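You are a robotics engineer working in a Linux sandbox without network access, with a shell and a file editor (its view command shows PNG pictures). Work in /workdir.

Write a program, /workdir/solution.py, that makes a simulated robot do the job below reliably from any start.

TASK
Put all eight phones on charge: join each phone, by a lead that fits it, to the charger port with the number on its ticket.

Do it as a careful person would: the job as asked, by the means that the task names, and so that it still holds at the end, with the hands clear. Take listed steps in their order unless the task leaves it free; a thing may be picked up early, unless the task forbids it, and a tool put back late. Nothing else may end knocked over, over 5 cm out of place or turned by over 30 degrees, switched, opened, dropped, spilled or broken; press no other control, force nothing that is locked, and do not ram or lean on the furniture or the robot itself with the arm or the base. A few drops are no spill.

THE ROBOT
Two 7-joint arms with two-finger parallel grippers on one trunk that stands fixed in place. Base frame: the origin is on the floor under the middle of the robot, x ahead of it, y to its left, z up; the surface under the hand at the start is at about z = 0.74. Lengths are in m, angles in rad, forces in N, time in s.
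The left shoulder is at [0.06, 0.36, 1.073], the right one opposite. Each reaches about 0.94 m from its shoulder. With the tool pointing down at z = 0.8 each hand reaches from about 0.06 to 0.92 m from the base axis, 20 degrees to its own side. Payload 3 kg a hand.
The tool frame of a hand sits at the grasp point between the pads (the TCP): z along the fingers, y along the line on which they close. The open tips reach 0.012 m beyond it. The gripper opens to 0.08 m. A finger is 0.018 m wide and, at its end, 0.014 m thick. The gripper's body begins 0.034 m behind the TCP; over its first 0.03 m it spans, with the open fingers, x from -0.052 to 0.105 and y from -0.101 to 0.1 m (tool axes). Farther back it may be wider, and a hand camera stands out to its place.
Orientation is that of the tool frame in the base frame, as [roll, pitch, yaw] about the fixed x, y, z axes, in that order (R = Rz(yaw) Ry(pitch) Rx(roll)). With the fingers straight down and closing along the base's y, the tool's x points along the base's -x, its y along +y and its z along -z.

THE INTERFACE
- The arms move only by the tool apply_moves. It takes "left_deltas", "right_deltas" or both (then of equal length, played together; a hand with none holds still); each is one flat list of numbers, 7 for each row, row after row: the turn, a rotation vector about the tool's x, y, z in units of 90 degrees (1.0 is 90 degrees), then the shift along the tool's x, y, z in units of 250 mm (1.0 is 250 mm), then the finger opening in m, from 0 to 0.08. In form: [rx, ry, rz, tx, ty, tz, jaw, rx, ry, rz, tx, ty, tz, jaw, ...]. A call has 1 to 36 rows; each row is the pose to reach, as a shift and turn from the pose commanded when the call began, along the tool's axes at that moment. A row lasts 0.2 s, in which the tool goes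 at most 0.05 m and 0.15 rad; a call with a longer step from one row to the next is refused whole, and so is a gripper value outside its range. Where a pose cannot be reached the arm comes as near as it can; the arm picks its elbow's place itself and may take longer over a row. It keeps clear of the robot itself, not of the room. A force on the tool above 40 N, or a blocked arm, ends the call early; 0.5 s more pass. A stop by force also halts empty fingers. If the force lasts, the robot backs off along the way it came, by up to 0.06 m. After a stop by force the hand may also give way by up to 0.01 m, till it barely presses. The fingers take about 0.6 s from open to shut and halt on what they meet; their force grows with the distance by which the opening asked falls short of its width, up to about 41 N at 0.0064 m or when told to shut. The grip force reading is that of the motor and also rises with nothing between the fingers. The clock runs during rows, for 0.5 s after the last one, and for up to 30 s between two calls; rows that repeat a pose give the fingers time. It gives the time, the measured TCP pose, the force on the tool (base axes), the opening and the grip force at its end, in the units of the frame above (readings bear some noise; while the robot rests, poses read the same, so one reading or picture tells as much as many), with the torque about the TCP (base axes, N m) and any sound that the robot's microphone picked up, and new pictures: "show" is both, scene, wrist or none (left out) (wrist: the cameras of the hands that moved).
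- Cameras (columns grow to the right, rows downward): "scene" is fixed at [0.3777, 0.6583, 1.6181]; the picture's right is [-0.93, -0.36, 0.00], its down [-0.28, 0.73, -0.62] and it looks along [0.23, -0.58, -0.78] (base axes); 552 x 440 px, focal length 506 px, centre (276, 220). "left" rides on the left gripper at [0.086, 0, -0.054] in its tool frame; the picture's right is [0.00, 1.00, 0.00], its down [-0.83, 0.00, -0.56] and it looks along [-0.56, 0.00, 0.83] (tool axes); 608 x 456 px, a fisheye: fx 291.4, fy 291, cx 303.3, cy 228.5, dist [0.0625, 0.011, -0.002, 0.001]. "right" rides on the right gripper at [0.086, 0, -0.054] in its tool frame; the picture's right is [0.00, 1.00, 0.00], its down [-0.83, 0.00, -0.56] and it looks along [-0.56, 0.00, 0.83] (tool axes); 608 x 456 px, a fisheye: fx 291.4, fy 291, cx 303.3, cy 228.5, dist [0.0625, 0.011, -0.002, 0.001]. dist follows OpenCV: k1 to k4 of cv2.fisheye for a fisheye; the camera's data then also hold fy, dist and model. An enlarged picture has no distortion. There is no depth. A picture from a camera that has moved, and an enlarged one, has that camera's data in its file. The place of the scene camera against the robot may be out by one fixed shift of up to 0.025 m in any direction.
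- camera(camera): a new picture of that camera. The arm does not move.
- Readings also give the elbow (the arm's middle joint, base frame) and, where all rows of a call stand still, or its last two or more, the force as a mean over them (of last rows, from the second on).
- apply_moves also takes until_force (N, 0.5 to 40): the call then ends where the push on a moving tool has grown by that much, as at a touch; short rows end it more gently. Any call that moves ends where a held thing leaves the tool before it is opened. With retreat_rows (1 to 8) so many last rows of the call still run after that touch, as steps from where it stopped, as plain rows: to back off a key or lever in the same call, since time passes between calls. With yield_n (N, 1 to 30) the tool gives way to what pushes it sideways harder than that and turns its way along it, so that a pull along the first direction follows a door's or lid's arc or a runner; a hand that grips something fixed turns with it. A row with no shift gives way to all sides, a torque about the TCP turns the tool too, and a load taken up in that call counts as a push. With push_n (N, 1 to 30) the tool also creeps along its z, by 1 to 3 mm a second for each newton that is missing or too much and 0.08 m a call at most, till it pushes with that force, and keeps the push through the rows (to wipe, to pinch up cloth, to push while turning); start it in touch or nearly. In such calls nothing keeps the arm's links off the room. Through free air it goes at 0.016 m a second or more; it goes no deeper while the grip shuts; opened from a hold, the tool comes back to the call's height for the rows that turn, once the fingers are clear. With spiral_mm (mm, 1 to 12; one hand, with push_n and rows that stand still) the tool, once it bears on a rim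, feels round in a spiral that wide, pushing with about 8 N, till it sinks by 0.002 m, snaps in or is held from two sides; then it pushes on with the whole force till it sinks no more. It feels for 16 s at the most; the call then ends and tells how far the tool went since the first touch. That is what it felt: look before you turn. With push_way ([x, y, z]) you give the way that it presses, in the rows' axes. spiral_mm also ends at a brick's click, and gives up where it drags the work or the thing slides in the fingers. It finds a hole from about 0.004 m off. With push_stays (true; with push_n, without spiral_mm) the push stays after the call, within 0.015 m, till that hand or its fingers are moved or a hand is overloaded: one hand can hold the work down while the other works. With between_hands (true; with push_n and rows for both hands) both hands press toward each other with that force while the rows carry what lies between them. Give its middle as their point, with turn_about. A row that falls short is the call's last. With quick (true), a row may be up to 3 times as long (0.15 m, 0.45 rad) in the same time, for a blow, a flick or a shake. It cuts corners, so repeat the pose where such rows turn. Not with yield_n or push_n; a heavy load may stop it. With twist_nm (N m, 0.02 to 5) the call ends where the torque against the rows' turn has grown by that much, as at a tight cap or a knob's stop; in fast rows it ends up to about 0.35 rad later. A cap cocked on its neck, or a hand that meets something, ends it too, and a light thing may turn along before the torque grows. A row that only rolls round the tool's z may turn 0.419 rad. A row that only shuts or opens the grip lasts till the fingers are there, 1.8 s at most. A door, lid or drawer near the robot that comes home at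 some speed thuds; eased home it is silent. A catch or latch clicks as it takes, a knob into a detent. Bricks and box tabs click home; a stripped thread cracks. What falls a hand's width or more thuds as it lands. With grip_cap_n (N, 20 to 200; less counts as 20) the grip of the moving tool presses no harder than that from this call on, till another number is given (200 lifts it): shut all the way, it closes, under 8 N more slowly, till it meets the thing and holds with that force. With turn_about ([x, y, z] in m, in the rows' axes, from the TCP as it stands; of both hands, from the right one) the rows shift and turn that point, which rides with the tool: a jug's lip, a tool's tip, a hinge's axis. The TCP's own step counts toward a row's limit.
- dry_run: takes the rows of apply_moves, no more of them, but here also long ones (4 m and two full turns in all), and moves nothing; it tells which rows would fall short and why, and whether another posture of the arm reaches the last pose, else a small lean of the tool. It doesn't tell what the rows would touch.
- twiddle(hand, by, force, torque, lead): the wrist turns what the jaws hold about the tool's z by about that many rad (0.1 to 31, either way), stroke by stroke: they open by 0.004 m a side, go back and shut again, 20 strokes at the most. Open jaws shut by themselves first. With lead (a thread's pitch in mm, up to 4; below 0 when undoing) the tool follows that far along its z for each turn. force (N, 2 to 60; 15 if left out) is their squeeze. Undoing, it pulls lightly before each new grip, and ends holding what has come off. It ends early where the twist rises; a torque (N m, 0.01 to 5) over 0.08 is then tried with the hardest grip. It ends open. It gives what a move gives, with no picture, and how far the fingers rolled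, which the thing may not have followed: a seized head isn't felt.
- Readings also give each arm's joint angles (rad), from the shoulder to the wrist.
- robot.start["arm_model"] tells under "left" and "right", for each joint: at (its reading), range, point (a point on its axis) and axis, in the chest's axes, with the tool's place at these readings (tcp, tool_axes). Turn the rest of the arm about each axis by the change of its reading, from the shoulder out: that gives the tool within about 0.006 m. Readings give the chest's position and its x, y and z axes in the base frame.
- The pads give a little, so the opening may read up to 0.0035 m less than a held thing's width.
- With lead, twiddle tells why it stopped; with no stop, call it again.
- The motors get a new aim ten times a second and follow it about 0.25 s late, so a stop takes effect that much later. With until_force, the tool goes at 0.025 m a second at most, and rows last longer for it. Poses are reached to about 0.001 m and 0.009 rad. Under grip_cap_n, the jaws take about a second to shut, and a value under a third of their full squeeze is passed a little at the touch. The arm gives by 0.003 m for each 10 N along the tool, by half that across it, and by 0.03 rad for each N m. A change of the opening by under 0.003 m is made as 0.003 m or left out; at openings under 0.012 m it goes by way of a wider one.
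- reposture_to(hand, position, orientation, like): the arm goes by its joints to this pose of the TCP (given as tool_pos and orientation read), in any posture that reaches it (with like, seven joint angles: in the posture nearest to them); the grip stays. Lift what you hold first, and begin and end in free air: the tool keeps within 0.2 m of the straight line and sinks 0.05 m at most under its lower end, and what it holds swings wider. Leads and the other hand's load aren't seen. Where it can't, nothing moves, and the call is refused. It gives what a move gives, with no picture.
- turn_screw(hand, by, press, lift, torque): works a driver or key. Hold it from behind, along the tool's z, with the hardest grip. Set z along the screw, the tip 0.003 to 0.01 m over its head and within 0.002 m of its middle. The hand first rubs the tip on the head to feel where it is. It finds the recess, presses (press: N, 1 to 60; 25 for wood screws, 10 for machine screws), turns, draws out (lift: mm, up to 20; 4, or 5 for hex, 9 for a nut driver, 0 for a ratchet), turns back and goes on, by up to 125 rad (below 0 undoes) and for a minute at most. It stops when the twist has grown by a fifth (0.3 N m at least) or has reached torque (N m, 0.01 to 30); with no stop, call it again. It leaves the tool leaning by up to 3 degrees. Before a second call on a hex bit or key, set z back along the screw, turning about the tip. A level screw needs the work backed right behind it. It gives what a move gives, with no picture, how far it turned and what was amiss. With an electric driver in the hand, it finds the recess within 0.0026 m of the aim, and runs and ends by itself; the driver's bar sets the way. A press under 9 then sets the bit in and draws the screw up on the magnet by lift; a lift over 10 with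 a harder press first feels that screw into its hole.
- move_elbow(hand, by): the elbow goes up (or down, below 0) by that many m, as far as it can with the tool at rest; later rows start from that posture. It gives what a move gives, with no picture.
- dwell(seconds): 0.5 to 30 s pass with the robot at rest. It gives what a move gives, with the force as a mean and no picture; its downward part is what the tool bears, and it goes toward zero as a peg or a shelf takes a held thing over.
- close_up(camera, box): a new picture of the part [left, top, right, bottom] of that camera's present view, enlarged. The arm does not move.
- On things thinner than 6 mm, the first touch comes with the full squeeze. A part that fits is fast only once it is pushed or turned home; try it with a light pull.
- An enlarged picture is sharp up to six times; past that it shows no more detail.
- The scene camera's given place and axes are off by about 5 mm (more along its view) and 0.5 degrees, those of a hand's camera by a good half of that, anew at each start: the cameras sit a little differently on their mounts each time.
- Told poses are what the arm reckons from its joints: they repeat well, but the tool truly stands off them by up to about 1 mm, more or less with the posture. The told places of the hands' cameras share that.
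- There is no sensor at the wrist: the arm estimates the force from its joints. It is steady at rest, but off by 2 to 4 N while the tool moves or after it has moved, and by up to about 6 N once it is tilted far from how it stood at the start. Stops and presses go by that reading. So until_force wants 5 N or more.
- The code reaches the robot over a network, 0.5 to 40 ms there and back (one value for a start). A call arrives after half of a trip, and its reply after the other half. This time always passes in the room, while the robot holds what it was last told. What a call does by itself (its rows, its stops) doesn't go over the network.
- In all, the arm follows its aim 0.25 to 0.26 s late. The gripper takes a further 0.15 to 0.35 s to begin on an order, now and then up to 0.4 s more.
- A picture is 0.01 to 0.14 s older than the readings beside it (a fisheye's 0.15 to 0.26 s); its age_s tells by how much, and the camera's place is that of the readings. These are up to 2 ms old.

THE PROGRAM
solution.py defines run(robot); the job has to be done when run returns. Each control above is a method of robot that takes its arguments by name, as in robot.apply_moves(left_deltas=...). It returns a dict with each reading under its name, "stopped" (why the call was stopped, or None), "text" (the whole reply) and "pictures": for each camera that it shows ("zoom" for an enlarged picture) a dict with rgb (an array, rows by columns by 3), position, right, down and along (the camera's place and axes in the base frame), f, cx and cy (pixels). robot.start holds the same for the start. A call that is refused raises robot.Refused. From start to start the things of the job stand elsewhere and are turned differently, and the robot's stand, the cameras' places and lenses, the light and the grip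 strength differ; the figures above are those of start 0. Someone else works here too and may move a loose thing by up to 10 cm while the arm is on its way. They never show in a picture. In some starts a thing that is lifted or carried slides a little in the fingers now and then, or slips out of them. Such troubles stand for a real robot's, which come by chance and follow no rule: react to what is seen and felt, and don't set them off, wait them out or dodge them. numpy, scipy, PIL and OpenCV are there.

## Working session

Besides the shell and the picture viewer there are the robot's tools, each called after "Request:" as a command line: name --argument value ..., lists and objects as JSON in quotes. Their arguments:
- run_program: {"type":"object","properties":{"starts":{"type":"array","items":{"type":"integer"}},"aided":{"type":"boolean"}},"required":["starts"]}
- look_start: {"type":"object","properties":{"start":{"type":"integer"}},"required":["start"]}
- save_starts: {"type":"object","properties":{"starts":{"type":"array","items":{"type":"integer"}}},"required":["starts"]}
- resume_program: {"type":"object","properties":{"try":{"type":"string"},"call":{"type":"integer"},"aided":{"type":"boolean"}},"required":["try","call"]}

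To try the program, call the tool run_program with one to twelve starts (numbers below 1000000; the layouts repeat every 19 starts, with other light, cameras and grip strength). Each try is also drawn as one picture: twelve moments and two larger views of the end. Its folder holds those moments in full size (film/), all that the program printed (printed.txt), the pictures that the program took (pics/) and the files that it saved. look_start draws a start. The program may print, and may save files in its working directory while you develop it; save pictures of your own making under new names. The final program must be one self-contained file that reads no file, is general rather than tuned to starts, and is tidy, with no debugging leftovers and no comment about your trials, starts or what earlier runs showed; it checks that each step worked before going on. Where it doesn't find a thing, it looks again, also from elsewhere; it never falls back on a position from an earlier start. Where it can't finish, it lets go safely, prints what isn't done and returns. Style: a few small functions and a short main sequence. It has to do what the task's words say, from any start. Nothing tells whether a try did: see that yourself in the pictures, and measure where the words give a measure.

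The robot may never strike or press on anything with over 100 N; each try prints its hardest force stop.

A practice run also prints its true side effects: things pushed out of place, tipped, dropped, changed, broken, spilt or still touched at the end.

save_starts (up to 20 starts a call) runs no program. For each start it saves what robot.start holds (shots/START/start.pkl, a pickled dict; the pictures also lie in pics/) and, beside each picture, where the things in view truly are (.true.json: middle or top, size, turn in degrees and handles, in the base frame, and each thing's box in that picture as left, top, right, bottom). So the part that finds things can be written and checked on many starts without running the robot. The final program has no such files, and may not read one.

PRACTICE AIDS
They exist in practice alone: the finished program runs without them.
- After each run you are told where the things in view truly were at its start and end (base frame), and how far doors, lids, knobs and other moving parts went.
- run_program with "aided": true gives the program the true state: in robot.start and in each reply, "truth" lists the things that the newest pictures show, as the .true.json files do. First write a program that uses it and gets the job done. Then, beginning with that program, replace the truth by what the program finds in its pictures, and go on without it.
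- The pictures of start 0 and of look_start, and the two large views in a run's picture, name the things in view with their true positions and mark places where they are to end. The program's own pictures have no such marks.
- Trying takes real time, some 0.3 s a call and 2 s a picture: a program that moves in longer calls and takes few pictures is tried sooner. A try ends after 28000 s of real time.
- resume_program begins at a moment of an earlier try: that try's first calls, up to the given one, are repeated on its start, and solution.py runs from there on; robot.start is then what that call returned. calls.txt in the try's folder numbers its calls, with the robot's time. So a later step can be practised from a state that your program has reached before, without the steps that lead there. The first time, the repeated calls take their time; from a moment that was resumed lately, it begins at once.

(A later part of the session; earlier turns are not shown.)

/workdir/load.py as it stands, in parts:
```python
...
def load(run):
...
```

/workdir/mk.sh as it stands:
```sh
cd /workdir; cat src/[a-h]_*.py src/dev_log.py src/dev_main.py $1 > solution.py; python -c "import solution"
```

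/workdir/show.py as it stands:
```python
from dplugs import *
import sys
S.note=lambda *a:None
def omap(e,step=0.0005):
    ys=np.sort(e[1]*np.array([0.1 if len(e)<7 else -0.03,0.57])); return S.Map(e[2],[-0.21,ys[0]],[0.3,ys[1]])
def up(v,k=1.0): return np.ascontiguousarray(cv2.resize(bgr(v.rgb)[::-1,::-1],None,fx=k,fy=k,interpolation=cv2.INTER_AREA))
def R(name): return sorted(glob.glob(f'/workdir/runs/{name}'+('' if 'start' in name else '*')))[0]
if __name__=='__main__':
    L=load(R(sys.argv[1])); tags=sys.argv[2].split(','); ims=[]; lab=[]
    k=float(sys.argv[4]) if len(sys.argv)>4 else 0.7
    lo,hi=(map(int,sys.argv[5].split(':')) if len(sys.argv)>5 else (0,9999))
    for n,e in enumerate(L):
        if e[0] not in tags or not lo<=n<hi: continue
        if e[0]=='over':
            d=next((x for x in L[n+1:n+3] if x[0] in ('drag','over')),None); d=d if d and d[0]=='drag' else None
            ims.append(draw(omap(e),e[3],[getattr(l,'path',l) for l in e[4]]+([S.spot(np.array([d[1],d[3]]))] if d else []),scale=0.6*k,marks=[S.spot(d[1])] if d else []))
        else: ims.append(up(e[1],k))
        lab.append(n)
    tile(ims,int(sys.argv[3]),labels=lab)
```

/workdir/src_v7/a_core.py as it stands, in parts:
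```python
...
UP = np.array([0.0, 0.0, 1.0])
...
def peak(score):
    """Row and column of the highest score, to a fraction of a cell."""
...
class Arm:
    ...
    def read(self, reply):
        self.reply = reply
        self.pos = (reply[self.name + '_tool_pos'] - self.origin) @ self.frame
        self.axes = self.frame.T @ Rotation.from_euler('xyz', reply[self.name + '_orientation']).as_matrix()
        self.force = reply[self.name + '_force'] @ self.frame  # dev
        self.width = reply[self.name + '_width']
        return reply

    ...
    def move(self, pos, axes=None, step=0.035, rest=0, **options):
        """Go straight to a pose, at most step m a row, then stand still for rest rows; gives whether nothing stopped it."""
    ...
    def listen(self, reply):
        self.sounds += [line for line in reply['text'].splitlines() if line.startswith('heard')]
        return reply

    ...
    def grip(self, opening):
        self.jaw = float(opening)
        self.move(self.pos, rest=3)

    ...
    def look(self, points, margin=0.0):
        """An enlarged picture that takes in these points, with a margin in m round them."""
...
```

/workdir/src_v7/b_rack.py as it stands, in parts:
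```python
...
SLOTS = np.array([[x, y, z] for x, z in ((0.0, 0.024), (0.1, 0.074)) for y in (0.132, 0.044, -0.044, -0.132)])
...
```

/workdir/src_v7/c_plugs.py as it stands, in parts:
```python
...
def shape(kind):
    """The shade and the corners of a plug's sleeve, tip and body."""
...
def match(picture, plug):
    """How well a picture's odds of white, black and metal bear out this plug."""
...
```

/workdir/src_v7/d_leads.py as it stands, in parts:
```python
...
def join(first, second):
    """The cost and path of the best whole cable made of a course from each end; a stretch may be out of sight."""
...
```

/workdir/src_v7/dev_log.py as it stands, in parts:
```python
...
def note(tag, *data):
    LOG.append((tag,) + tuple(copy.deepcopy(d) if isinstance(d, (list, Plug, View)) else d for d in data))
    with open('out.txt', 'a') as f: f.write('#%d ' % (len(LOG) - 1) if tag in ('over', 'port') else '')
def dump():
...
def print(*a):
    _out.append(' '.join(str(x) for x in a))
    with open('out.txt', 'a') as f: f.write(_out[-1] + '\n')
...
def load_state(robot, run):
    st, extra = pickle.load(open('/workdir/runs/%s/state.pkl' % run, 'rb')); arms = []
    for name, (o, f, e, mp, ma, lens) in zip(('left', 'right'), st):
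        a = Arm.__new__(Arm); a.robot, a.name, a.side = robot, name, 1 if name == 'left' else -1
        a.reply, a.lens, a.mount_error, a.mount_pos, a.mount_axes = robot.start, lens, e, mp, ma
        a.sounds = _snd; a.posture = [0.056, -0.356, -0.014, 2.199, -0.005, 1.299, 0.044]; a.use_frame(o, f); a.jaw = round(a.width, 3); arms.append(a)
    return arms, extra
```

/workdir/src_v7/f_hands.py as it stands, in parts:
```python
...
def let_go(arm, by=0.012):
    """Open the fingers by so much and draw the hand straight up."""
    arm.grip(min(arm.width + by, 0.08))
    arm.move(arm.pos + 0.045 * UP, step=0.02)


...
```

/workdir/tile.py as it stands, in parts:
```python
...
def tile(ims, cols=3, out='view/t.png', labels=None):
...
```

View /workdir/view/t.png

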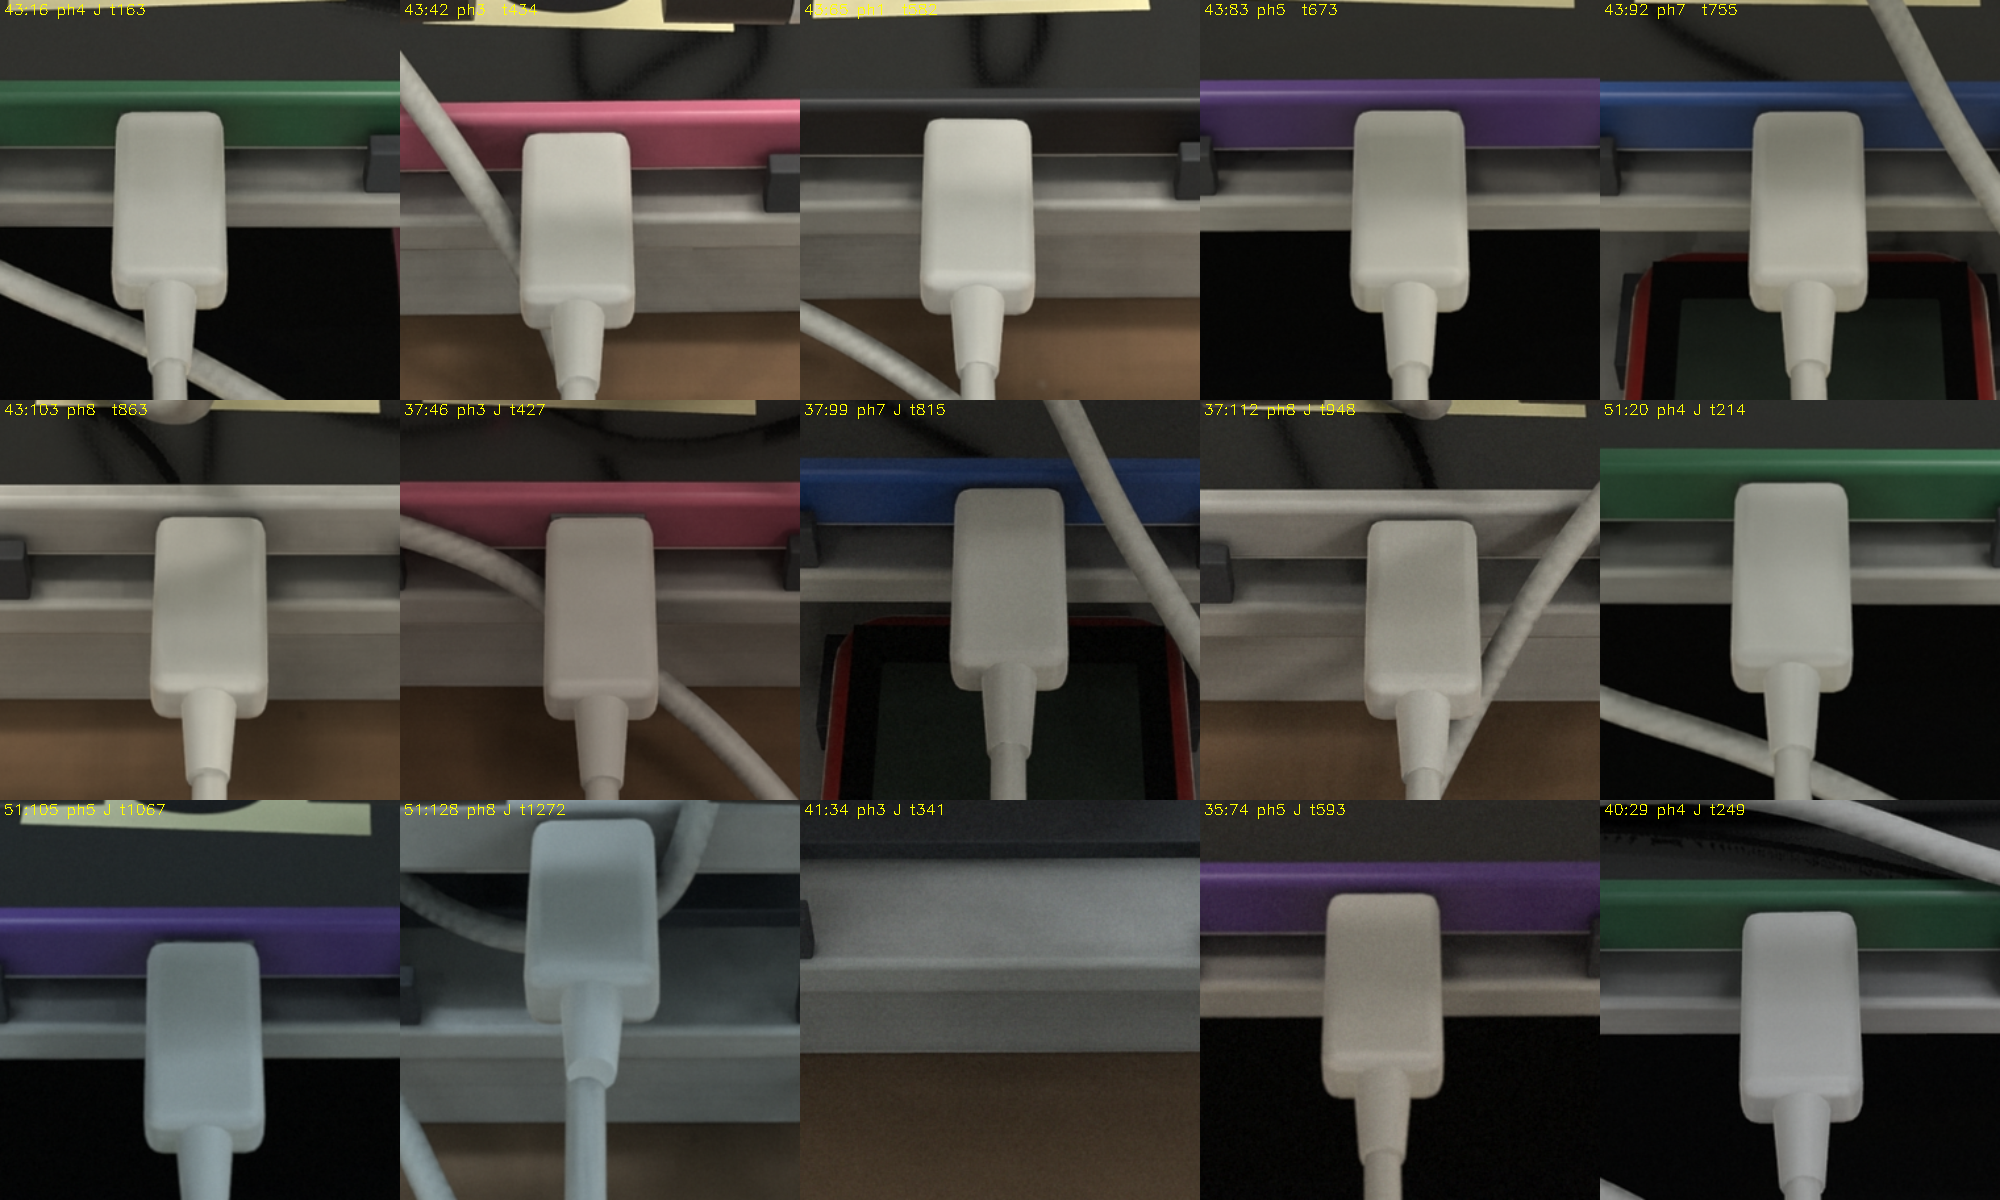

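```bash
cd /workdir
python - <<'E'
import re,glob
J={'053_start43':[4],'044_start37':[3,7,8],'053_start51':[4,5,8],'053_start41':[3],'044_start35':[5],'044_start40':[4],'030_start24':[4],'030_start28':[4],'030_start30':[5]}
for d in sorted(glob.glob('runs/053_*')+glob.glob('runs/044_*')+glob.glob('runs/030_*')):
    r=d[5:]; 
    try: ls=open(d+'/out.txt').read().splitlines()
    except: continue
    p=[];out=[]
    for l in ls:
        if ' port ' in l: p=[]
        if l.startswith('push'):
            v=re.findall(r'\[([^\]]*)\]',l)[0].split(); p.append(f"{l.split()[1]}{l.split()[2][0]}:{','.join(v)}")
        m=re.match(r'== in (\d) 1',l)
        if m and m[1] not in '26': out.append(('*' if int(m[1]) in J.get(r,[]) else ' ')+m[1]+' '+p[0].split(':')[1].split(',')[0]+'>'+p[-1])
    print(r[:3],r[-2:],' |'.join(out))
E
sed -n '/^#30 /,/== in 3 1/p' runs/053_start41/out.txt | cut -c1-160 | tail -8; grep -n "apply_moves" runs/053_start41/calls.txt | head -2 | cut -c1-300
```

```text
030 23  4 8.7>False[:8.7,-1.2,0.3 | 3 9.>False[:9.,-0.7,0.1 | 1 9.9>False[:9.9,-0.9,1.2 | 5 6.8>True[:6.8,-0.5,0.5 | 7 1.1>False[:7.5,-0.5,1. | 8 6.5>True[:6.5,-0.4,-0.2
030 24 *4 9.1>False[:9.1,-0.8,0.7 | 5 7.9>True[:7.9,-0.4,-0.3 | 7 7.7>True[:7.7,-0.2,0.6
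030 25 
030 26  4 4.7>True[:4.7,0.4,-0.4 | 3 5.4>True[:5.4,0.4,-0.3 | 1 6.3>True[:6.3,0.4,-0.1 | 5 9.>True[:9.,0.6,0.1 | 7 9.>False[:9.,1.2,0.4 | 8 10.3>False[:10.3,1.1,0.7
030 27  4 8.8>True[:8.8,-0.6,0.9
030 28 *4 5.2>True[:5.2,0.4,0.6 | 3 0.4>False[:5.1,0.6,-0.6 | 1 6.4>True[:6.4,0.7,-0. | 5 8.5>False[:8.5,0.9,-0.2 | 7 8.>True[:8.,0.5,0.8 | 8 8.2>True[:8.2,0.5,0.6
030 29 
030 30  4 5.3>True[:5.3,0.,-0.5 |*5 8.1>True[:8.1,0.3,0.5 | 7 7.7>True[:7.7,0.8,0.8 | 8 8.6>False[:8.6,0.8,0.4
030 31  4 6.3>True[:6.3,-0.2,1.1 | 3 6.3>True[:6.3,-0.8,0.7 | 1 2.6>False[:6.4,-0.5,-0. | 5 7.>False[:7.,-0.1,0.3 | 7 6.8>True[:6.8,0.2,0.4 | 8 7.>True[:7.,0.4,-0.3
030 32  4 8.7>False[:8.7,-1.2,0.6 | 1 8.2>False[:8.2,-0.8,-0.4 | 5 5.6>True[:5.6,-0.4,0.2 | 7 5.8>True[:5.8,-0.4,0.2 | 8 6.2>True[:6.2,-0.7,0.
030 33  4 8.>True[:8.,0.,0.6
030 34  4 9.>False[:9.,0.3,0.2 | 3 9.9>False[:9.9,0.1,0. | 1 9.1>False[:9.1,0.,0.8 | 5 9.3>False[:9.3,0.2,0.3 | 7 8.9>False[:8.9,0.8,0.2 | 8 8.2>False[:8.2,0.7,0.5
044 35  4 2.4>24F:8.2,0.,-0.1 | 3 -0.7>24T:5.8,-0.6,-0.4 | 1 3.>24F:7.4,-0.2,0.4 |*5 1.>24T:6.4,-0.6,-0.9 | 7 0.5>24T:5.9,-0.2,-0.3 | 8 -0.3>24T:5.7,-0.8,-0.6
044 36  4 3.9>24F:9.3,-0.2,0.5 | 3 3.7>24F:8.4,0.1,-0.4 | 1 5.9>24F:9.3,-0.3,-0.1 | 5 4.3>24F:8.2,0.4,-0.4 | 7 5.>24F:8.6,1.,-0.2 | 8 5.>24F:8.1,-0.2,-0.2
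044 37  4 2.4>24T:7.5,0.7,-0.1 |*3 -0.4>33F:6.1,0.6,-0.2 | 1 0.7>24T:6.2,0.7,0.2 | 5 4.4>24F:8.5,0.9,0.2 |*7 2.5>24F:8.,1.7,-0.1 |*8 3.1>24T:7.3,0.4,0.6
044 38  4 2.9>24F:8.5,-0.6,-1.4 | 1 5.5>24F:9.,-0.7,-0.4 | 3 4.7>24F:9.8,-0.9,0.7 | 5 0.5>24T:6.6,-0.8,-0.1 | 7 0.4>24T:6.6,-0.2,-0.6
044 39  4 3.7>24F:8.4,0.2,-0.5 | 3 2.4>24T:7.2,0.3,0.1 | 1 2.5>24F:7.8,0.2,-0.2 | 5 5.1>24F:11.6,-0.1,-0.9
044 40 *4 1.4>24T:6.3,0.3,-0.3 | 3 -3.2>24T:5.6,0.6,-0.1 | 1 0.5>24T:5.1,0.4,0.1 | 5 3.7>24T:7.8,0.6,0.7 | 7 2.4>24T:7.6,0.5,-0.2 | 8 2.6>24F:8.,0.8,-0.6
053 41  4 3.3>24T:6.8,-0.6,0.1 |*3 4.4>24F:9.2,-0.9,0.5 | 1 4.3>24F:9.5,-0.7,0.4 | 5 4.>24T:6.9,0.3,0.5 | 7 1.1>24T:7.,0.3,-0. | 8 2.2>33F:7.6,0.2,-0.9
053 42  4 1.5>24T:7.1,-0.5,0.2 | 3 2.3>24T:6.5,-0.1,0.1 | 1 3.5>24F:7.4,-0.,0.1 | 5 8.>24F:10.4,0.6,0. | 7 4.3>24F:9.5,0.6,-0.1 | 8 5.8>24F:10.1,0.5,-0.5
053 43 *4 0.6>24T:6.3,-0.1,0.5 | 3 -2.>24T:3.3,-0.2,0.4 | 1 0.1>24T:6.,-0.6,0.5 | 5 3.5>24T:7.3,0.,0.4 | 7 2.5>24T:6.8,0.3,0.8 | 8 2.>24T:6.1,0.1,0.2
053 44  4 3.3>24T:8.6,-0.3,0.6 | 3 2.3>24F:8.,0.,0.1 | 1 0.9>24T:6.2,-0.,-0.4 | 5 1.6>24F:9.2,0.4,0.7 | 7 3.7>24F:10.1,0.2,-0.4 | 8 3.3>24F:8.9,0.1,0.7
053 51 *4 -0.1>24T:6.1,-0.2,0. | 1 2.3>24F:6.8,-0.1,-0.2 | 3 0.5>24T:6.7,-0.1,0.1 |*5 2.1>24T:5.7,0.1,-0.3 | 7 1.8>24T:6.,0.3,0.4 |*8 1.2>24T:5.9,-0.2,-0.2
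053 58  4 1.7>24T:6.8,-0.3,0.9 | 3 4.>24F:6.6,-0.1,-0.1 | 1 2.4>24T:6.4,-0.2,0.5 | 5 3.>24T:7.,0.3,0.5 | 7 1.9>24T:7.,0.1,-0.8 | 8 0.4>24T:5.8,0.2,0.5
1:1 1.2 s apply_moves
2:2 3.1 s apply_moves
```

```bash
cd /workdir && f=$(find . -name "*.true.json" | head -1); echo $f; python - "$f" <<'E'
import json,sys
t=json.load(open(sys.argv[1]))
print(type(t),len(t))
for x in (t if isinstance(t,list) else t.get('things',t))[:40]: print(json.dumps(x)[:230])
E
cat src/x_setup.py src/x_exp28.py callof.py; python callof.py 053_start43 16;  python callof.py 053_start41 33; sed -n 120,135p runs/053_start43/calls.txt | tr '\n' ';'
```

```text
./shots/3/pics/000_scene.true.json
<class 'dict'> 2
{"name": "short white lead", "centre": [0.442, 0.242, 0.742], "corners": [[0.341, 0.238, 0.742], [0.582, 0.231, 0.744], [0.582, 0.231, 0.744], [0.342, 0.256, 0.742]], "top_z": 0.744, "box": [209, 300, 325, 356]}
{"name": "white usb a plug", "centre": [0.601, 0.223, 0.744], "size": [0.016, 0.008, 0.042], "yaw": -112.0, "tilt": 90, "foot_top_z": [0.74, 0.748], "box": [193, 286, 209, 301]}
{"name": "white usb c plug", "centre": [0.527, 0.219, 0.743], "size": [0.012, 0.007, 0.04], "yaw": -112.0, "tilt": 90, "foot_top_z": [0.74, 0.747], "box": [229, 298, 244, 312]}
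{"name": "short white lead", "centre": [0.594, -0.363, 0.746], "corners": [[0.508, -0.391, 0.745], [0.529, -0.421, 0.75], [0.712, -0.299, 0.744], [0.712, -0.299, 0.744]], "top_z": 0.751, "box": [281, 118, 343, 139]}
{"name": "white usb a plug", "centre": [0.73, -0.289, 0.744], "size": [0.016, 0.008, 0.042], "yaw": -61.0, "tilt": 90, "foot_top_z": [0.74, 0.748]}
{"name": "white usb c plug", "centre": [0.688, -0.35, 0.743], "size": [0.012, 0.007, 0.04], "yaw": -61.0, "tilt": 90, "foot_top_z": [0.74, 0.747]}
{"name": "short black lead", "centre": [0.522, 0.415, 0.739], "corners": [[0.425, 0.44, 0.735], [0.656, 0.377, 0.744], [0.656, 0.377, 0.744], [0.433, 0.459, 0.731]], "top_z": 0.745, "box": [134, 349, 235, 440]}
{"name": "black usb a plug", "centre": [0.674, 0.369, 0.744], "size": [0.016, 0.008, 0.042], "yaw": -112.0, "tilt": 90, "foot_top_z": [0.74, 0.748], "box": [119, 333, 136, 350]}
{"name": "black round plug", "centre": [0.602, 0.364, 0.745], "size": [0.01, 0.01, 0.042], "yaw": -112.0, "tilt": 90, "foot_top_z": [0.74, 0.75], "box": [156, 346, 172, 362]}
{"name": "short white lead", "centre": [0.444, -0.384, 0.742], "corners": [[0.345, -0.368, 0.742], [0.581, -0.409, 0.744], [0.581, -0.409, 0.744], [0.351, -0.348, 0.742]], "top_z": 0.744, "box": [318, 122, 399, 157]}
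{"name": "white usb a plug", "centre": [0.6, -0.415, 0.744], "size": [0.016, 0.008, 0.042], "yaw": -106.0, "tilt": 90, "foot_top_z": [0.74, 0.748], "box": [305, 115, 319, 123]}
{"name": "white usb c plug", "centre": [0.527, -0.427, 0.743], "size": [0.012, 0.007, 0.04], "yaw": -106.0, "tilt": 90, "foot_top_z": [0.74, 0.747], "box": [332, 120, 344, 126]}
{"name": "short white lead", "centre": [0.409, 0.31, 0.742], "corners": [[0.31, 0.32, 0.74], [0.548, 0.291, 0.744], [0.548, 0.291, 0.744], [0.314, 0.34, 0.74]], "top_z": 0.744, "box": [210, 331, 327, 405]}
{"name": "white usb a plug", "centre": [0.567, 0.287, 0.744], "size": [0.016, 0.008, 0.042], "yaw": -103.0, "tilt": 90, "foot_top_z": [0.74, 0.748], "box": [191, 318, 210, 333]}
{"name": "white usb c plug", "centre": [0.495, 0.271, 0.743], "size": [0.012, 0.007, 0.04], "yaw": -103.0, "tilt": 90, "foot_top_z": [0.74, 0.747], "box": [231, 325, 248, 339]}
{"name": "short black lead", "centre": [0.456, -0.276, 0.742], "corners": [[0.362, -0.243, 0.742], [0.586, -0.327, 0.744], [0.586, -0.327, 0.744], [0.371, -0.224, 0.742]], "top_z": 0.745, "box": [306, 139, 380, 185]}

def setup(robot, run, side, done):
    arms, numbers = load_state(robot, run); arm = arms[side < 0]
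    slots = [4, 5, 0, 1] if arm.side > 0 else [7, 6, 3, 2]
    phones = [Phone(numbers[s], 'round' if numbers[s] in (2, 6) else 'C', SLOTS[s] + UP * (0.0077 if numbers[s] in (2, 6) else 0.0053)) for s in slots]
    for ph in phones:
        for e in range(done.get(ph.number, 0)): ph.seated[e] = True
    return arms, arm, phones

def side_look(arm, helper):
    note('g', helper.look([spot(flat(arm.pos), 0), arm.pos], 0.1))
def top_look(arm):
    note('g', arm.look([spot(flat(arm.pos)), spot(flat(arm.pos), 0.25)], 0.15))
def shake(arm, way, n=4, hold=1):
    rows = [(np.zeros(3), np.array(way) * s) for _ in range(n) for s in [1] * hold + [0] * hold] + [(np.zeros(3), np.zeros(3))] * 6
    arm.play(rows, quick=True)
def run(robot):
    arms, numbers = load_state(robot, RUN); arm, helper = arms[::SIDE]; arm.jaw = 0
    try:
        arm.move(np.array([0.12, 0.33 * arm.side, 0.5]), step=0.02)
        helper.move(np.array([0.08, -0.1 * arm.side, 0.3]), tool_axes(1.4 * arm.side, 0.9), rest=2)
        side_look(arm, helper); top_look(arm)
        for way, hold in WAYS:
            shake(arm, way, hold=hold)
            print(way, arm.pos, arm.width, arm.reply['time'], arm.sounds)
            side_look(arm, helper); top_look(arm)
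    except Failed as f: print(f)
    finally: dump()
RUN, SIDE = '030_start32', 1
WAYS = [([0, 0, 0.05], 1), ([0, 0, 0.05], 1), ([0, 0, 0.1], 1), ([0.06, 0, 0], 1)]
from show import *
# callof.py run idx -> the call number of that logged picture
r=R(sys.argv[1]); L=load(r); calls=[l.split() for l in open(r+'/calls.txt') if 'close_up' in l]
for n in map(int,sys.argv[2:]):
    e=L[n]; v=e[2][0] if e[0]=='over' else e[1]
    print(n,e[0],calls[v.index][:2], e[3:] if e[0]=='port' else '')
16 done ['108', '163.4'] 
33 port ['216', '330.7'] (array([-0.0347,  0.1321,  0.0397]), array([[-1.    ,  0.0081, -0.002 ],
       [ 0.0081,  1.    ,  0.0006],
       [ 0.002 ,  0.0006, -1.    ]]), array([-0.0066,  0.    ,  0.0097]), None)
120 180.9 s apply_moves;121 181.9 s apply_moves;122 183.9 s apply_moves;123 184.9 s apply_moves;124 186.7 s apply_moves;125 187.8 s apply_moves;126 189.7 s apply_moves;127 192.0 s apply_moves;128 192.7 s apply_moves;129 192.7 s close_up;130 192.8 s close_up;131 192.8 s close_up;132 192.8 s close_up;133 198.8 s apply_moves;134 200.3 s apply_moves;135 200.4 s close_up;
```

```bash
cd /workdir && cat > src/x_exp29.py <<'E'

def run(robot):
    arms, numbers = load_state(robot, '053_start43'); arm = arms[0]
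    port = SLOTS[4] + 0.0053 * UP
    try:
        for i in range(27):
            note('g', arm.look(port - [0.01, 0, 0], 0.02))
            r = arm.read(arm.listen(robot.dwell(seconds=15))); print(round(r['time']), arm.sounds)
    finally: dump()
E
sh mk.sh src/x_exp29.py
```

```text
(no output)
```

Request:
resume_program --try "053_start43" --call 108

```text
start 43: the program ran to its end; ended at 583 s after 54 calls; force stops 0; side effects: none; picture: runs/054_start43/film.png
truly, at the start (base frame, m): short white lead middle [0.539, 0.265, 0.743]; white usb a plug middle [0.672, 0.254, 0.744], turned -69.0 degrees; white usb c plug middle [0.622, 0.2, 0.743], turned -69.0 degrees; short white lead middle [0.513, -0.237, 0.752]; white usb a plug middle [0.666, -0.276, 0.744], turned -110.0 degrees; white usb c plug middle [0.593, -0.283, 0.743], turned -110.0 degrees; short black lead middle [0.531, 0.423, 0.742]; black usb a plug middle [0.69, 0.42, 0.744], turned -96.0 degrees; black round plug middle [0.623, 0.395, 0.745], turned -96.0 degrees; short white lead middle [0.475, -0.328, 0.742]; white usb a plug middle [0.635, -0.329, 0.744], turned -95.0 degrees; white usb c plug middle [0.566, -0.355, 0.743], turned -95.0 degrees; short white lead middle [0.373, 0.389, 0.742]; white usb a plug middle [0.526, 0.344, 0.744], turned -112.0 degrees; white usb c plug middle [0.453, 0.338, 0.743], turned -112.0 degrees; short black lead middle [0.349, -0.202, 0.741]
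truly, at the end (base frame, m): short white lead middle [0.539, 0.265, 0.743]; white usb a plug middle [0.672, 0.254, 0.744], turned -69.0 degrees; white usb c plug middle [0.622, 0.2, 0.743], turned -69.0 degrees; short white lead middle [0.513, -0.237, 0.752]; white usb a plug middle [0.666, -0.276, 0.744], turned -110.0 degrees; white usb c plug middle [0.593, -0.283, 0.743], turned -110.0 degrees; short black lead middle [0.531, 0.421, 0.742]; black usb a plug middle [0.69, 0.42, 0.744], turned -96.0 degrees; black round plug middle [0.622, 0.394, 0.745], turned -93.0 degrees; short white lead middle [0.475, -0.328, 0.742]; white usb a plug middle [0.635, -0.329, 0.744], turned -95.0 degrees; white usb c plug middle [0.566, -0.355, 0.743], turned -95.0 degrees; short white lead middle [0.533, 0.086, 0.827]; white usb a plug middle [0.635, -0.009, 0.876], turned -90.0 degrees; white usb c plug middle [0.512, 0.107, 0.819], turned -90.0 degrees; short black lead middle [0.349, -0.202, 0.741]
```

```bash
cd /workdir; tail -3 runs/054_start43/out.txt; python - <<'E'
from show import *
zs=sorted(glob.glob('runs/054_start43/pics/*_zoom.png'), key=lambda f: int(os.path.basename(f).split('_')[0]))
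print(len(zs))
ims=[cv2.imread(z)[::-1,::-1] for z in zs[-27:]]
ref=np.float32(cv2.cvtColor(ims[0],cv2.COLOR_BGR2GRAY)); h,w=ref.shape; print(h,w)
def sh(im,box):
    a=np.float32(cv2.cvtColor(im,cv2.COLOR_BGR2GRAY)); y0,y1,x0,x1=[int(v) for v in box]
    s=cv2.matchTemplate(a[y0-12:y1+12,x0-12:x1+12],ref[y0:y1,x0:x1],cv2.TM_CCOEFF_NORMED); return (S.peak(s)-12).round(2)
for im in ims[::2]: print(sh(im,(h*.1,h*.36,w*.05,w*.95)),sh(im,(h*.5,h*.75,w*.35,w*.65)))
tile([cv2.resize(i,(400,360)) for i in ims[::6]],5)
E
```

```text
552 []
568 []
583 []
28
608 608
[ 0. -0.] [0. 0.]
[-6.19  5.15] [-5.58  5.51]
[-6.79  5.08] [-6.28  5.44]
[-6.16  5.15] [-5.53  5.48]
[-6.87  5.08] [-6.34  5.43]
[-7.06  5.19] [-6.57  5.54]
[-7.05  5.16] [-6.54  5.52]
[-6.26  5.2 ] [-5.79  5.55]
[-6.99  5.12] [-6.34  5.47]
[-6.97  5.12] [-6.32  5.47]
[-7.07  5.17] [-6.56  5.52]
[-6.81  5.09] [-6.32  5.45]
[-6.89  5.08] [-6.32  5.44]
[-7.11  5.2 ] [-6.63  5.56]
```

View /workdir/view/t.png

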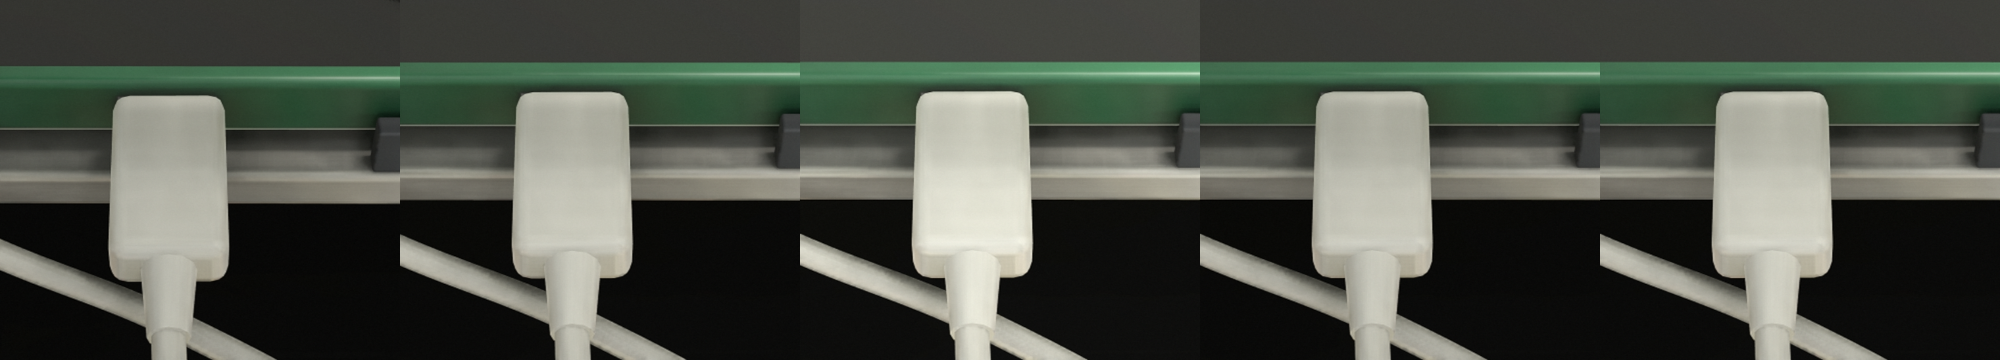

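```bash
cd /workdir && sed -n 214,224p runs/053_start41/calls.txt | tr '\n' ';'; grep -n -B8 "== in 3 1" runs/053_start41/out.txt | cut -c1-170; cat > src/x_exp30.py <<'E'

def run(robot):
    arms, numbers = load_state(robot, '053_start41'); arm = arms[0]; arm.jaw = 0
    port = SLOTS[0] + 0.0053 * UP
    def shot(tag):
        note('g', arm.look(port - [0.005, 0, 0], 0.03)); print(tag, round(arm.reply['time'], 2), arm.pos, arm.force, arm.width, arm.sounds)
    try:
        shot('start')
        arm.grip(arm.width + 0.004); shot('open')
        for i in range(3):
            arm.move(arm.pos + 0.015 * UP, step=0.02); shot('up')
        arm.read(arm.listen(robot.dwell(seconds=2))); shot('rest')
    finally: dump()
E
sh mk.sh src/x_exp30.py
```

```text
214 329.0 s apply_moves;215 330.7 s apply_moves;216 330.7 s close_up;217 331.9 s apply_moves;218 334.8 s apply_moves;219 337.7 s apply_moves;220 340.2 s apply_moves;221 341.4 s apply_moves;222 341.4 s close_up;223 342.6 s apply_moves;224 345.5 s apply_moves;72-choices 0.6 1.5 3.3
73-way grip ['grip', 'grip', 'start over'] 0 [0.0861 0.4005 0.0035] 1.49
74-close C 0 at [0.0867 0.4006 0.0036] d [0.6 0.  0.1] hd 1.50 yaw 1.49 roll 0.02 pitch 0.01 low -0.3 score 0.92 [0.91, 0.91, 0.92, 0.91, 0.9, 0.91, 0.74, 0.91, 0.73, 0.7
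75-down [0.1 0.4 0.7] False depth 3.0
76-width 11.1 of 12.1
77-#33 port lift -0.6 aside -1.1 score 0.86 0.0111
78-push 9 True [ 4.4 -0.1  0.6] []
79-push 24 False [ 9.2 -0.9  0.5] ['heard: snap']
80:== in 3 1 341
```

Request:
resume_program --try "053_start41" --call 219

```text
start 41: the program ran to its end; ended at 345 s after 11 calls; force stops 0; side effects: none; picture: runs/055_start41/film.png
truly, at the start (base frame, m): short white lead middle [0.442, 0.242, 0.742]; white usb a plug middle [0.601, 0.224, 0.744], turned -112.0 degrees; white usb c plug middle [0.527, 0.219, 0.743], turned -112.0 degrees; short white lead middle [0.594, -0.363, 0.746]; white usb a plug middle [0.73, -0.289, 0.744], turned -61.0 degrees; white usb c plug middle [0.688, -0.349, 0.743], turned -61.0 degrees; short black lead middle [0.521, 0.416, 0.739]; black usb a plug middle [0.674, 0.37, 0.744], turned -112.0 degrees; black round plug middle [0.602, 0.364, 0.745], turned -112.0 degrees; short white lead middle [0.444, -0.383, 0.742]; white usb a plug middle [0.6, -0.415, 0.744], turned -106.0 degrees; white usb c plug middle [0.528, -0.427, 0.743], turned -106.0 degrees; short white lead middle [0.409, 0.31, 0.742]; white usb a plug middle [0.567, 0.287, 0.744], turned -103.0 degrees; white usb c plug middle [0.495, 0.271, 0.743], turned -103.0 degrees; short black lead middle [0.456, -0.276, 0.742]
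truly, at the end (base frame, m): short white lead middle [0.52, 0.044, 0.806]; white usb a plug middle [0.685, -0.027, 0.875], turned -90.0 degrees; white usb c plug middle [0.462, 0.057, 0.769], turned -90.0 degrees; short white lead middle [0.594, -0.363, 0.746]; white usb a plug middle [0.73, -0.289, 0.744], turned -61.0 degrees; white usb c plug middle [0.688, -0.349, 0.743], turned -61.0 degrees; short black lead middle [0.566, 0.045, 0.822]; black usb a plug middle [0.685, 0.005, 0.876], turned -90.0 degrees; black round plug middle [0.563, -0.031, 0.822], turned -90.0 degrees; short white lead middle [0.444, -0.383, 0.742]; white usb a plug middle [0.6, -0.415, 0.744], turned -106.0 degrees; white usb c plug middle [0.528, -0.427, 0.743], turned -106.0 degrees; short white lead middle [0.583, 0.042, 0.825]; white usb a plug middle [0.685, -0.059, 0.876], turned -90.0 degrees; white usb c plug middle [0.562, 0.057, 0.819], turned -90.0 degrees; short black lead middle [0.456, -0.276, 0.742]
```

```bash
cd /workdir; cat runs/055_start41/out.txt; cat > zl.py <<'E'
from show import *
# zl.py RUN count cols [size] -> the last zooms of a run
zs=sorted(glob.glob(R(sys.argv[1])+'/pics/*_zoom.png'), key=lambda f: int(os.path.basename(f).split('_')[0]))[-int(sys.argv[2]):]
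s=int(sys.argv[4]) if len(sys.argv)>4 else 330
ims=[cv2.imread(z)[::-1,::-1] for z in zs]
tile([cv2.resize(i,(s,int(s*i.shape[0]/i.shape[1])),interpolation=cv2.INTER_AREA) for i in ims],int(sys.argv[3]),labels=list(range(len(ims))))
E
python zl.py 055 6 6
```

```text
start 337.7 [-0.016   0.1302  0.0394] [-16.7996   0.7088   4.4   ] 0.0111 []
open 339.9 [-0.0162  0.1302  0.0394] [-1.2002 -0.3994 -0.2   ] 0.0151 []
up 340.6 [-0.0103  0.1305  0.0536] [-0.6997  0.6004 -0.3   ] 0.0151 []
up 341.4 [-0.0104  0.1306  0.0688] [-0.2996  0.8002 -1.    ] 0.0151 []
up 342.2 [-0.0102  0.1308  0.084 ] [-0.4996  0.7003 -1.8   ] 0.0151 []
rest 344.7 [-0.0098  0.131   0.0842] [-0.3995  1.0002 -1.8   ] 0.0151 []
```

View /workdir/view/t.png

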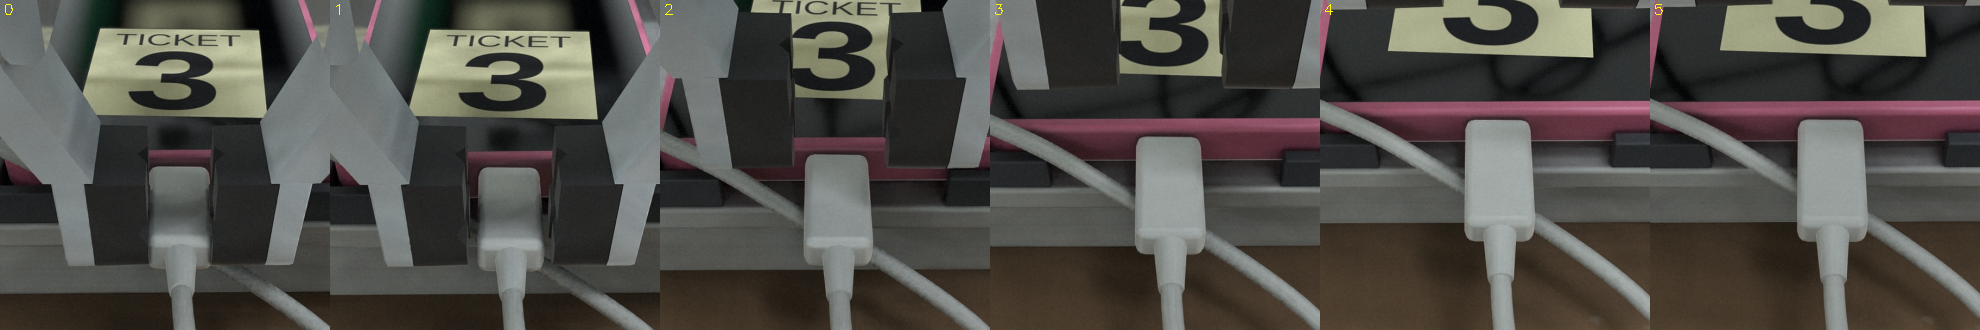

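```bash
cd /workdir
cat > src/x_exp30.py <<'E'

def run(robot):
    arms, numbers = load_state(robot, '053_start41'); arm = arms[0]; arm.jaw = 0
    port = SLOTS[0] + 0.0053 * UP
    def shot(tag):
        note('g', arm.look(port - [0.005, 0, 0], 0.03)); print(tag, round(arm.reply['time'], 2), arm.pos, arm.force, arm.width, arm.sounds)
    try:
        let_go(arm, 0.004); shot('up')
        arm.read(arm.listen(robot.dwell(seconds=1))); shot('rest')
    finally: dump()
E
sh mk.sh src/x_exp30.py
```

```text
(no output)
```

Request:
resume_program --try "053_start41" --call 219

```text
start 41: the program ran to its end; ended at 343 s after 5 calls; force stops 0; side effects: cs lead3 b is still touched; cs lead3 is still touched; picture: runs/056_start41/film.png
truly, at the start (base frame, m): short white lead middle [0.442, 0.242, 0.742]; white usb a plug middle [0.601, 0.224, 0.744], turned -112.0 degrees; white usb c plug middle [0.527, 0.219, 0.743], turned -112.0 degrees; short white lead middle [0.594, -0.363, 0.746]; white usb a plug middle [0.73, -0.289, 0.744], turned -61.0 degrees; white usb c plug middle [0.688, -0.349, 0.743], turned -61.0 degrees; short black lead middle [0.521, 0.416, 0.739]; black usb a plug middle [0.674, 0.37, 0.744], turned -112.0 degrees; black round plug middle [0.602, 0.364, 0.745], turned -112.0 degrees; short white lead middle [0.444, -0.383, 0.742]; white usb a plug middle [0.6, -0.415, 0.744], turned -106.0 degrees; white usb c plug middle [0.528, -0.427, 0.743], turned -106.0 degrees; short white lead middle [0.409, 0.31, 0.742]; white usb a plug middle [0.567, 0.287, 0.744], turned -103.0 degrees; white usb c plug middle [0.495, 0.271, 0.743], turned -103.0 degrees; short black lead middle [0.456, -0.276, 0.742]
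truly, at the end (base frame, m): short white lead middle [0.527, 0.045, 0.828]; white usb a plug middle [0.685, -0.027, 0.875], turned -90.0 degrees; white usb c plug middle [0.479, 0.061, 0.83], turned -88.0 degrees; short white lead middle [0.594, -0.363, 0.746]; white usb a plug middle [0.73, -0.289, 0.744], turned -61.0 degrees; white usb c plug middle [0.688, -0.349, 0.743], turned -61.0 degrees; short black lead middle [0.569, 0.045, 0.824]; black usb a plug middle [0.685, 0.005, 0.876], turned -90.0 degrees; black round plug middle [0.563, -0.031, 0.822], turned -90.0 degrees; short white lead middle [0.444, -0.383, 0.742]; white usb a plug middle [0.6, -0.415, 0.744], turned -106.0 degrees; white usb c plug middle [0.528, -0.427, 0.743], turned -106.0 degrees; short white lead middle [0.584, 0.042, 0.827]; white usb a plug middle [0.685, -0.059, 0.876], turned -90.0 degrees; white usb c plug middle [0.562, 0.057, 0.819], turned -90.0 degrees; short black lead middle [0.456, -0.276, 0.742]
```

```bash
cd /workdir; cat runs/056_start41/out.txt; python zl.py 056 2 2
```

```text
up 341.4 [-0.0103  0.131   0.0835] [-0.0996  0.7001 -2.2   ] 0.0151 []
rest 342.9 [-0.0102  0.1308  0.0835] [-0.2996  0.8002 -2.1   ] 0.0151 []
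```

View /workdir/view/t.png

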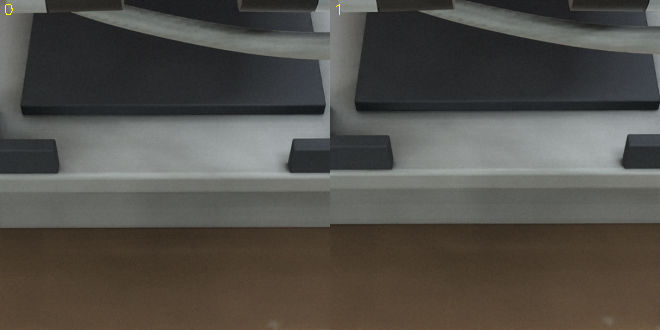

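```bash
cd /workdir && ls runs/056_start41/film runs/056_start41/pics | head -30; tail -6 runs/056_start41/calls.txt
```

```text
runs/056_start41/film:
00_335s.png
01_335s.png
02_335s.png
03_335s.png
04_335s.png
05_335s.png
06_343s.png
07_343s.png
08_343s.png
09_343s.png
10_343s.png
11_343s.png

runs/056_start41/pics:
260_zoom.json
260_zoom.png
262_zoom.json
262_zoom.png
219 337.7 s apply_moves
220 340.2 s apply_moves
221 341.4 s apply_moves
222 341.4 s close_up
223 342.9 s dwell
224 343.0 s close_up
```

View /workdir/runs/056_start41/film.png

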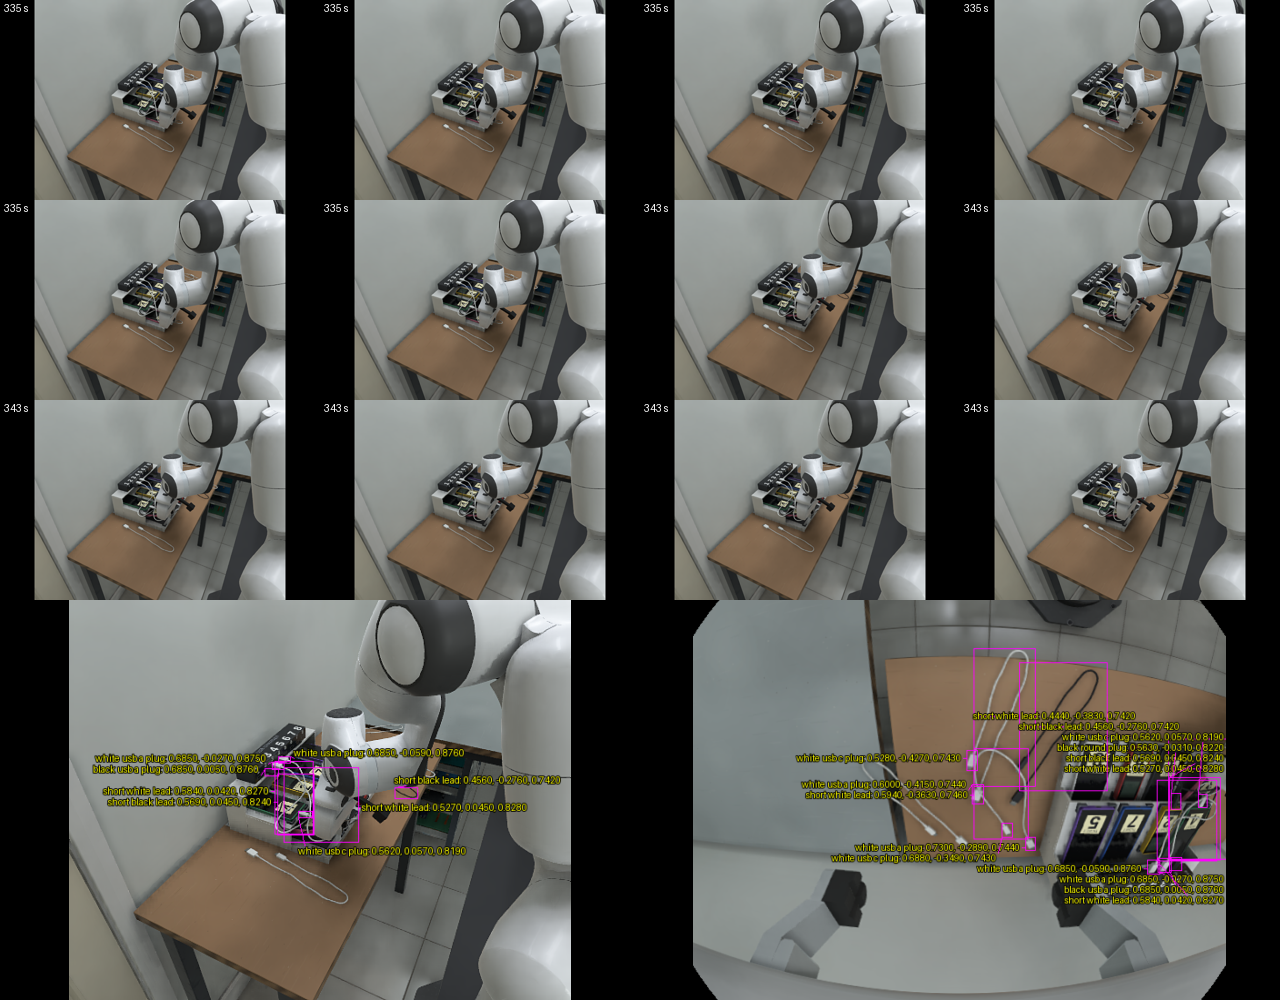

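```bash
cd /workdir && cat > src/x_exp30.py <<'E'

def run(robot):
    arms, numbers = load_state(robot, '053_start41'); arm = arms[0]; arm.jaw = 0
    port = SLOTS[0] + 0.0053 * UP
    def shot(tag):
        note('g', arm.look(port - [0.005, 0, 0], 0.03)); print(tag, round(arm.reply['time'], 2), arm.pos, arm.force, arm.width, arm.sounds)
    try:
        arm.grip(arm.width + 0.004); shot('open')
        for i in range(4):
            arm.read(arm.listen(robot.dwell(seconds=0.5))); shot('rest')
        arm.move(arm.pos + 0.045 * UP, step=0.02); shot('up')
    finally: dump()
E
sh mk.sh src/x_exp30.py
```

```text
(no output)
```

Request:
resume_program --try "053_start41" --call 219

```text
start 41: the program ran to its end; ended at 346 s after 12 calls; force stops 0; side effects: cs lead3 b is still touched; cs lead3 is still touched; picture: runs/057_start41/film.png
truly, at the start (base frame, m): short white lead middle [0.442, 0.242, 0.742]; white usb a plug middle [0.601, 0.224, 0.744], turned -112.0 degrees; white usb c plug middle [0.527, 0.219, 0.743], turned -112.0 degrees; short white lead middle [0.594, -0.363, 0.746]; white usb a plug middle [0.73, -0.289, 0.744], turned -61.0 degrees; white usb c plug middle [0.688, -0.349, 0.743], turned -61.0 degrees; short black lead middle [0.521, 0.416, 0.739]; black usb a plug middle [0.674, 0.37, 0.744], turned -112.0 degrees; black round plug middle [0.602, 0.364, 0.745], turned -112.0 degrees; short white lead middle [0.444, -0.383, 0.742]; white usb a plug middle [0.6, -0.415, 0.744], turned -106.0 degrees; white usb c plug middle [0.528, -0.427, 0.743], turned -106.0 degrees; short white lead middle [0.409, 0.31, 0.742]; white usb a plug middle [0.567, 0.287, 0.744], turned -103.0 degrees; white usb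 c plug middle [0.495, 0.271, 0.743], turned -103.0 degrees; short black lead middle [0.456, -0.276, 0.742]
truly, at the end (base frame, m): short white lead middle [0.527, 0.045, 0.829]; white usb a plug middle [0.685, -0.027, 0.875], turned -90.0 degrees; white usb c plug middle [0.478, 0.062, 0.83], turned -88.0 degrees; short white lead middle [0.594, -0.363, 0.746]; white usb a plug middle [0.73, -0.289, 0.744], turned -61.0 degrees; white usb c plug middle [0.688, -0.349, 0.743], turned -61.0 degrees; short black lead middle [0.569, 0.045, 0.825]; black usb a plug middle [0.685, 0.005, 0.876], turned -90.0 degrees; black round plug middle [0.563, -0.031, 0.822], turned -90.0 degrees; short white lead middle [0.444, -0.383, 0.742]; white usb a plug middle [0.6, -0.415, 0.744], turned -106.0 degrees; white usb c plug middle [0.528, -0.427, 0.743], turned -106.0 degrees; short white lead middle [0.584, 0.042, 0.827]; white usb a plug middle [0.685, -0.059, 0.876], turned -90.0 degrees; white usb c plug middle [0.562, 0.057, 0.819], turned -90.0 degrees; short black lead middle [0.456, -0.276, 0.742]
```

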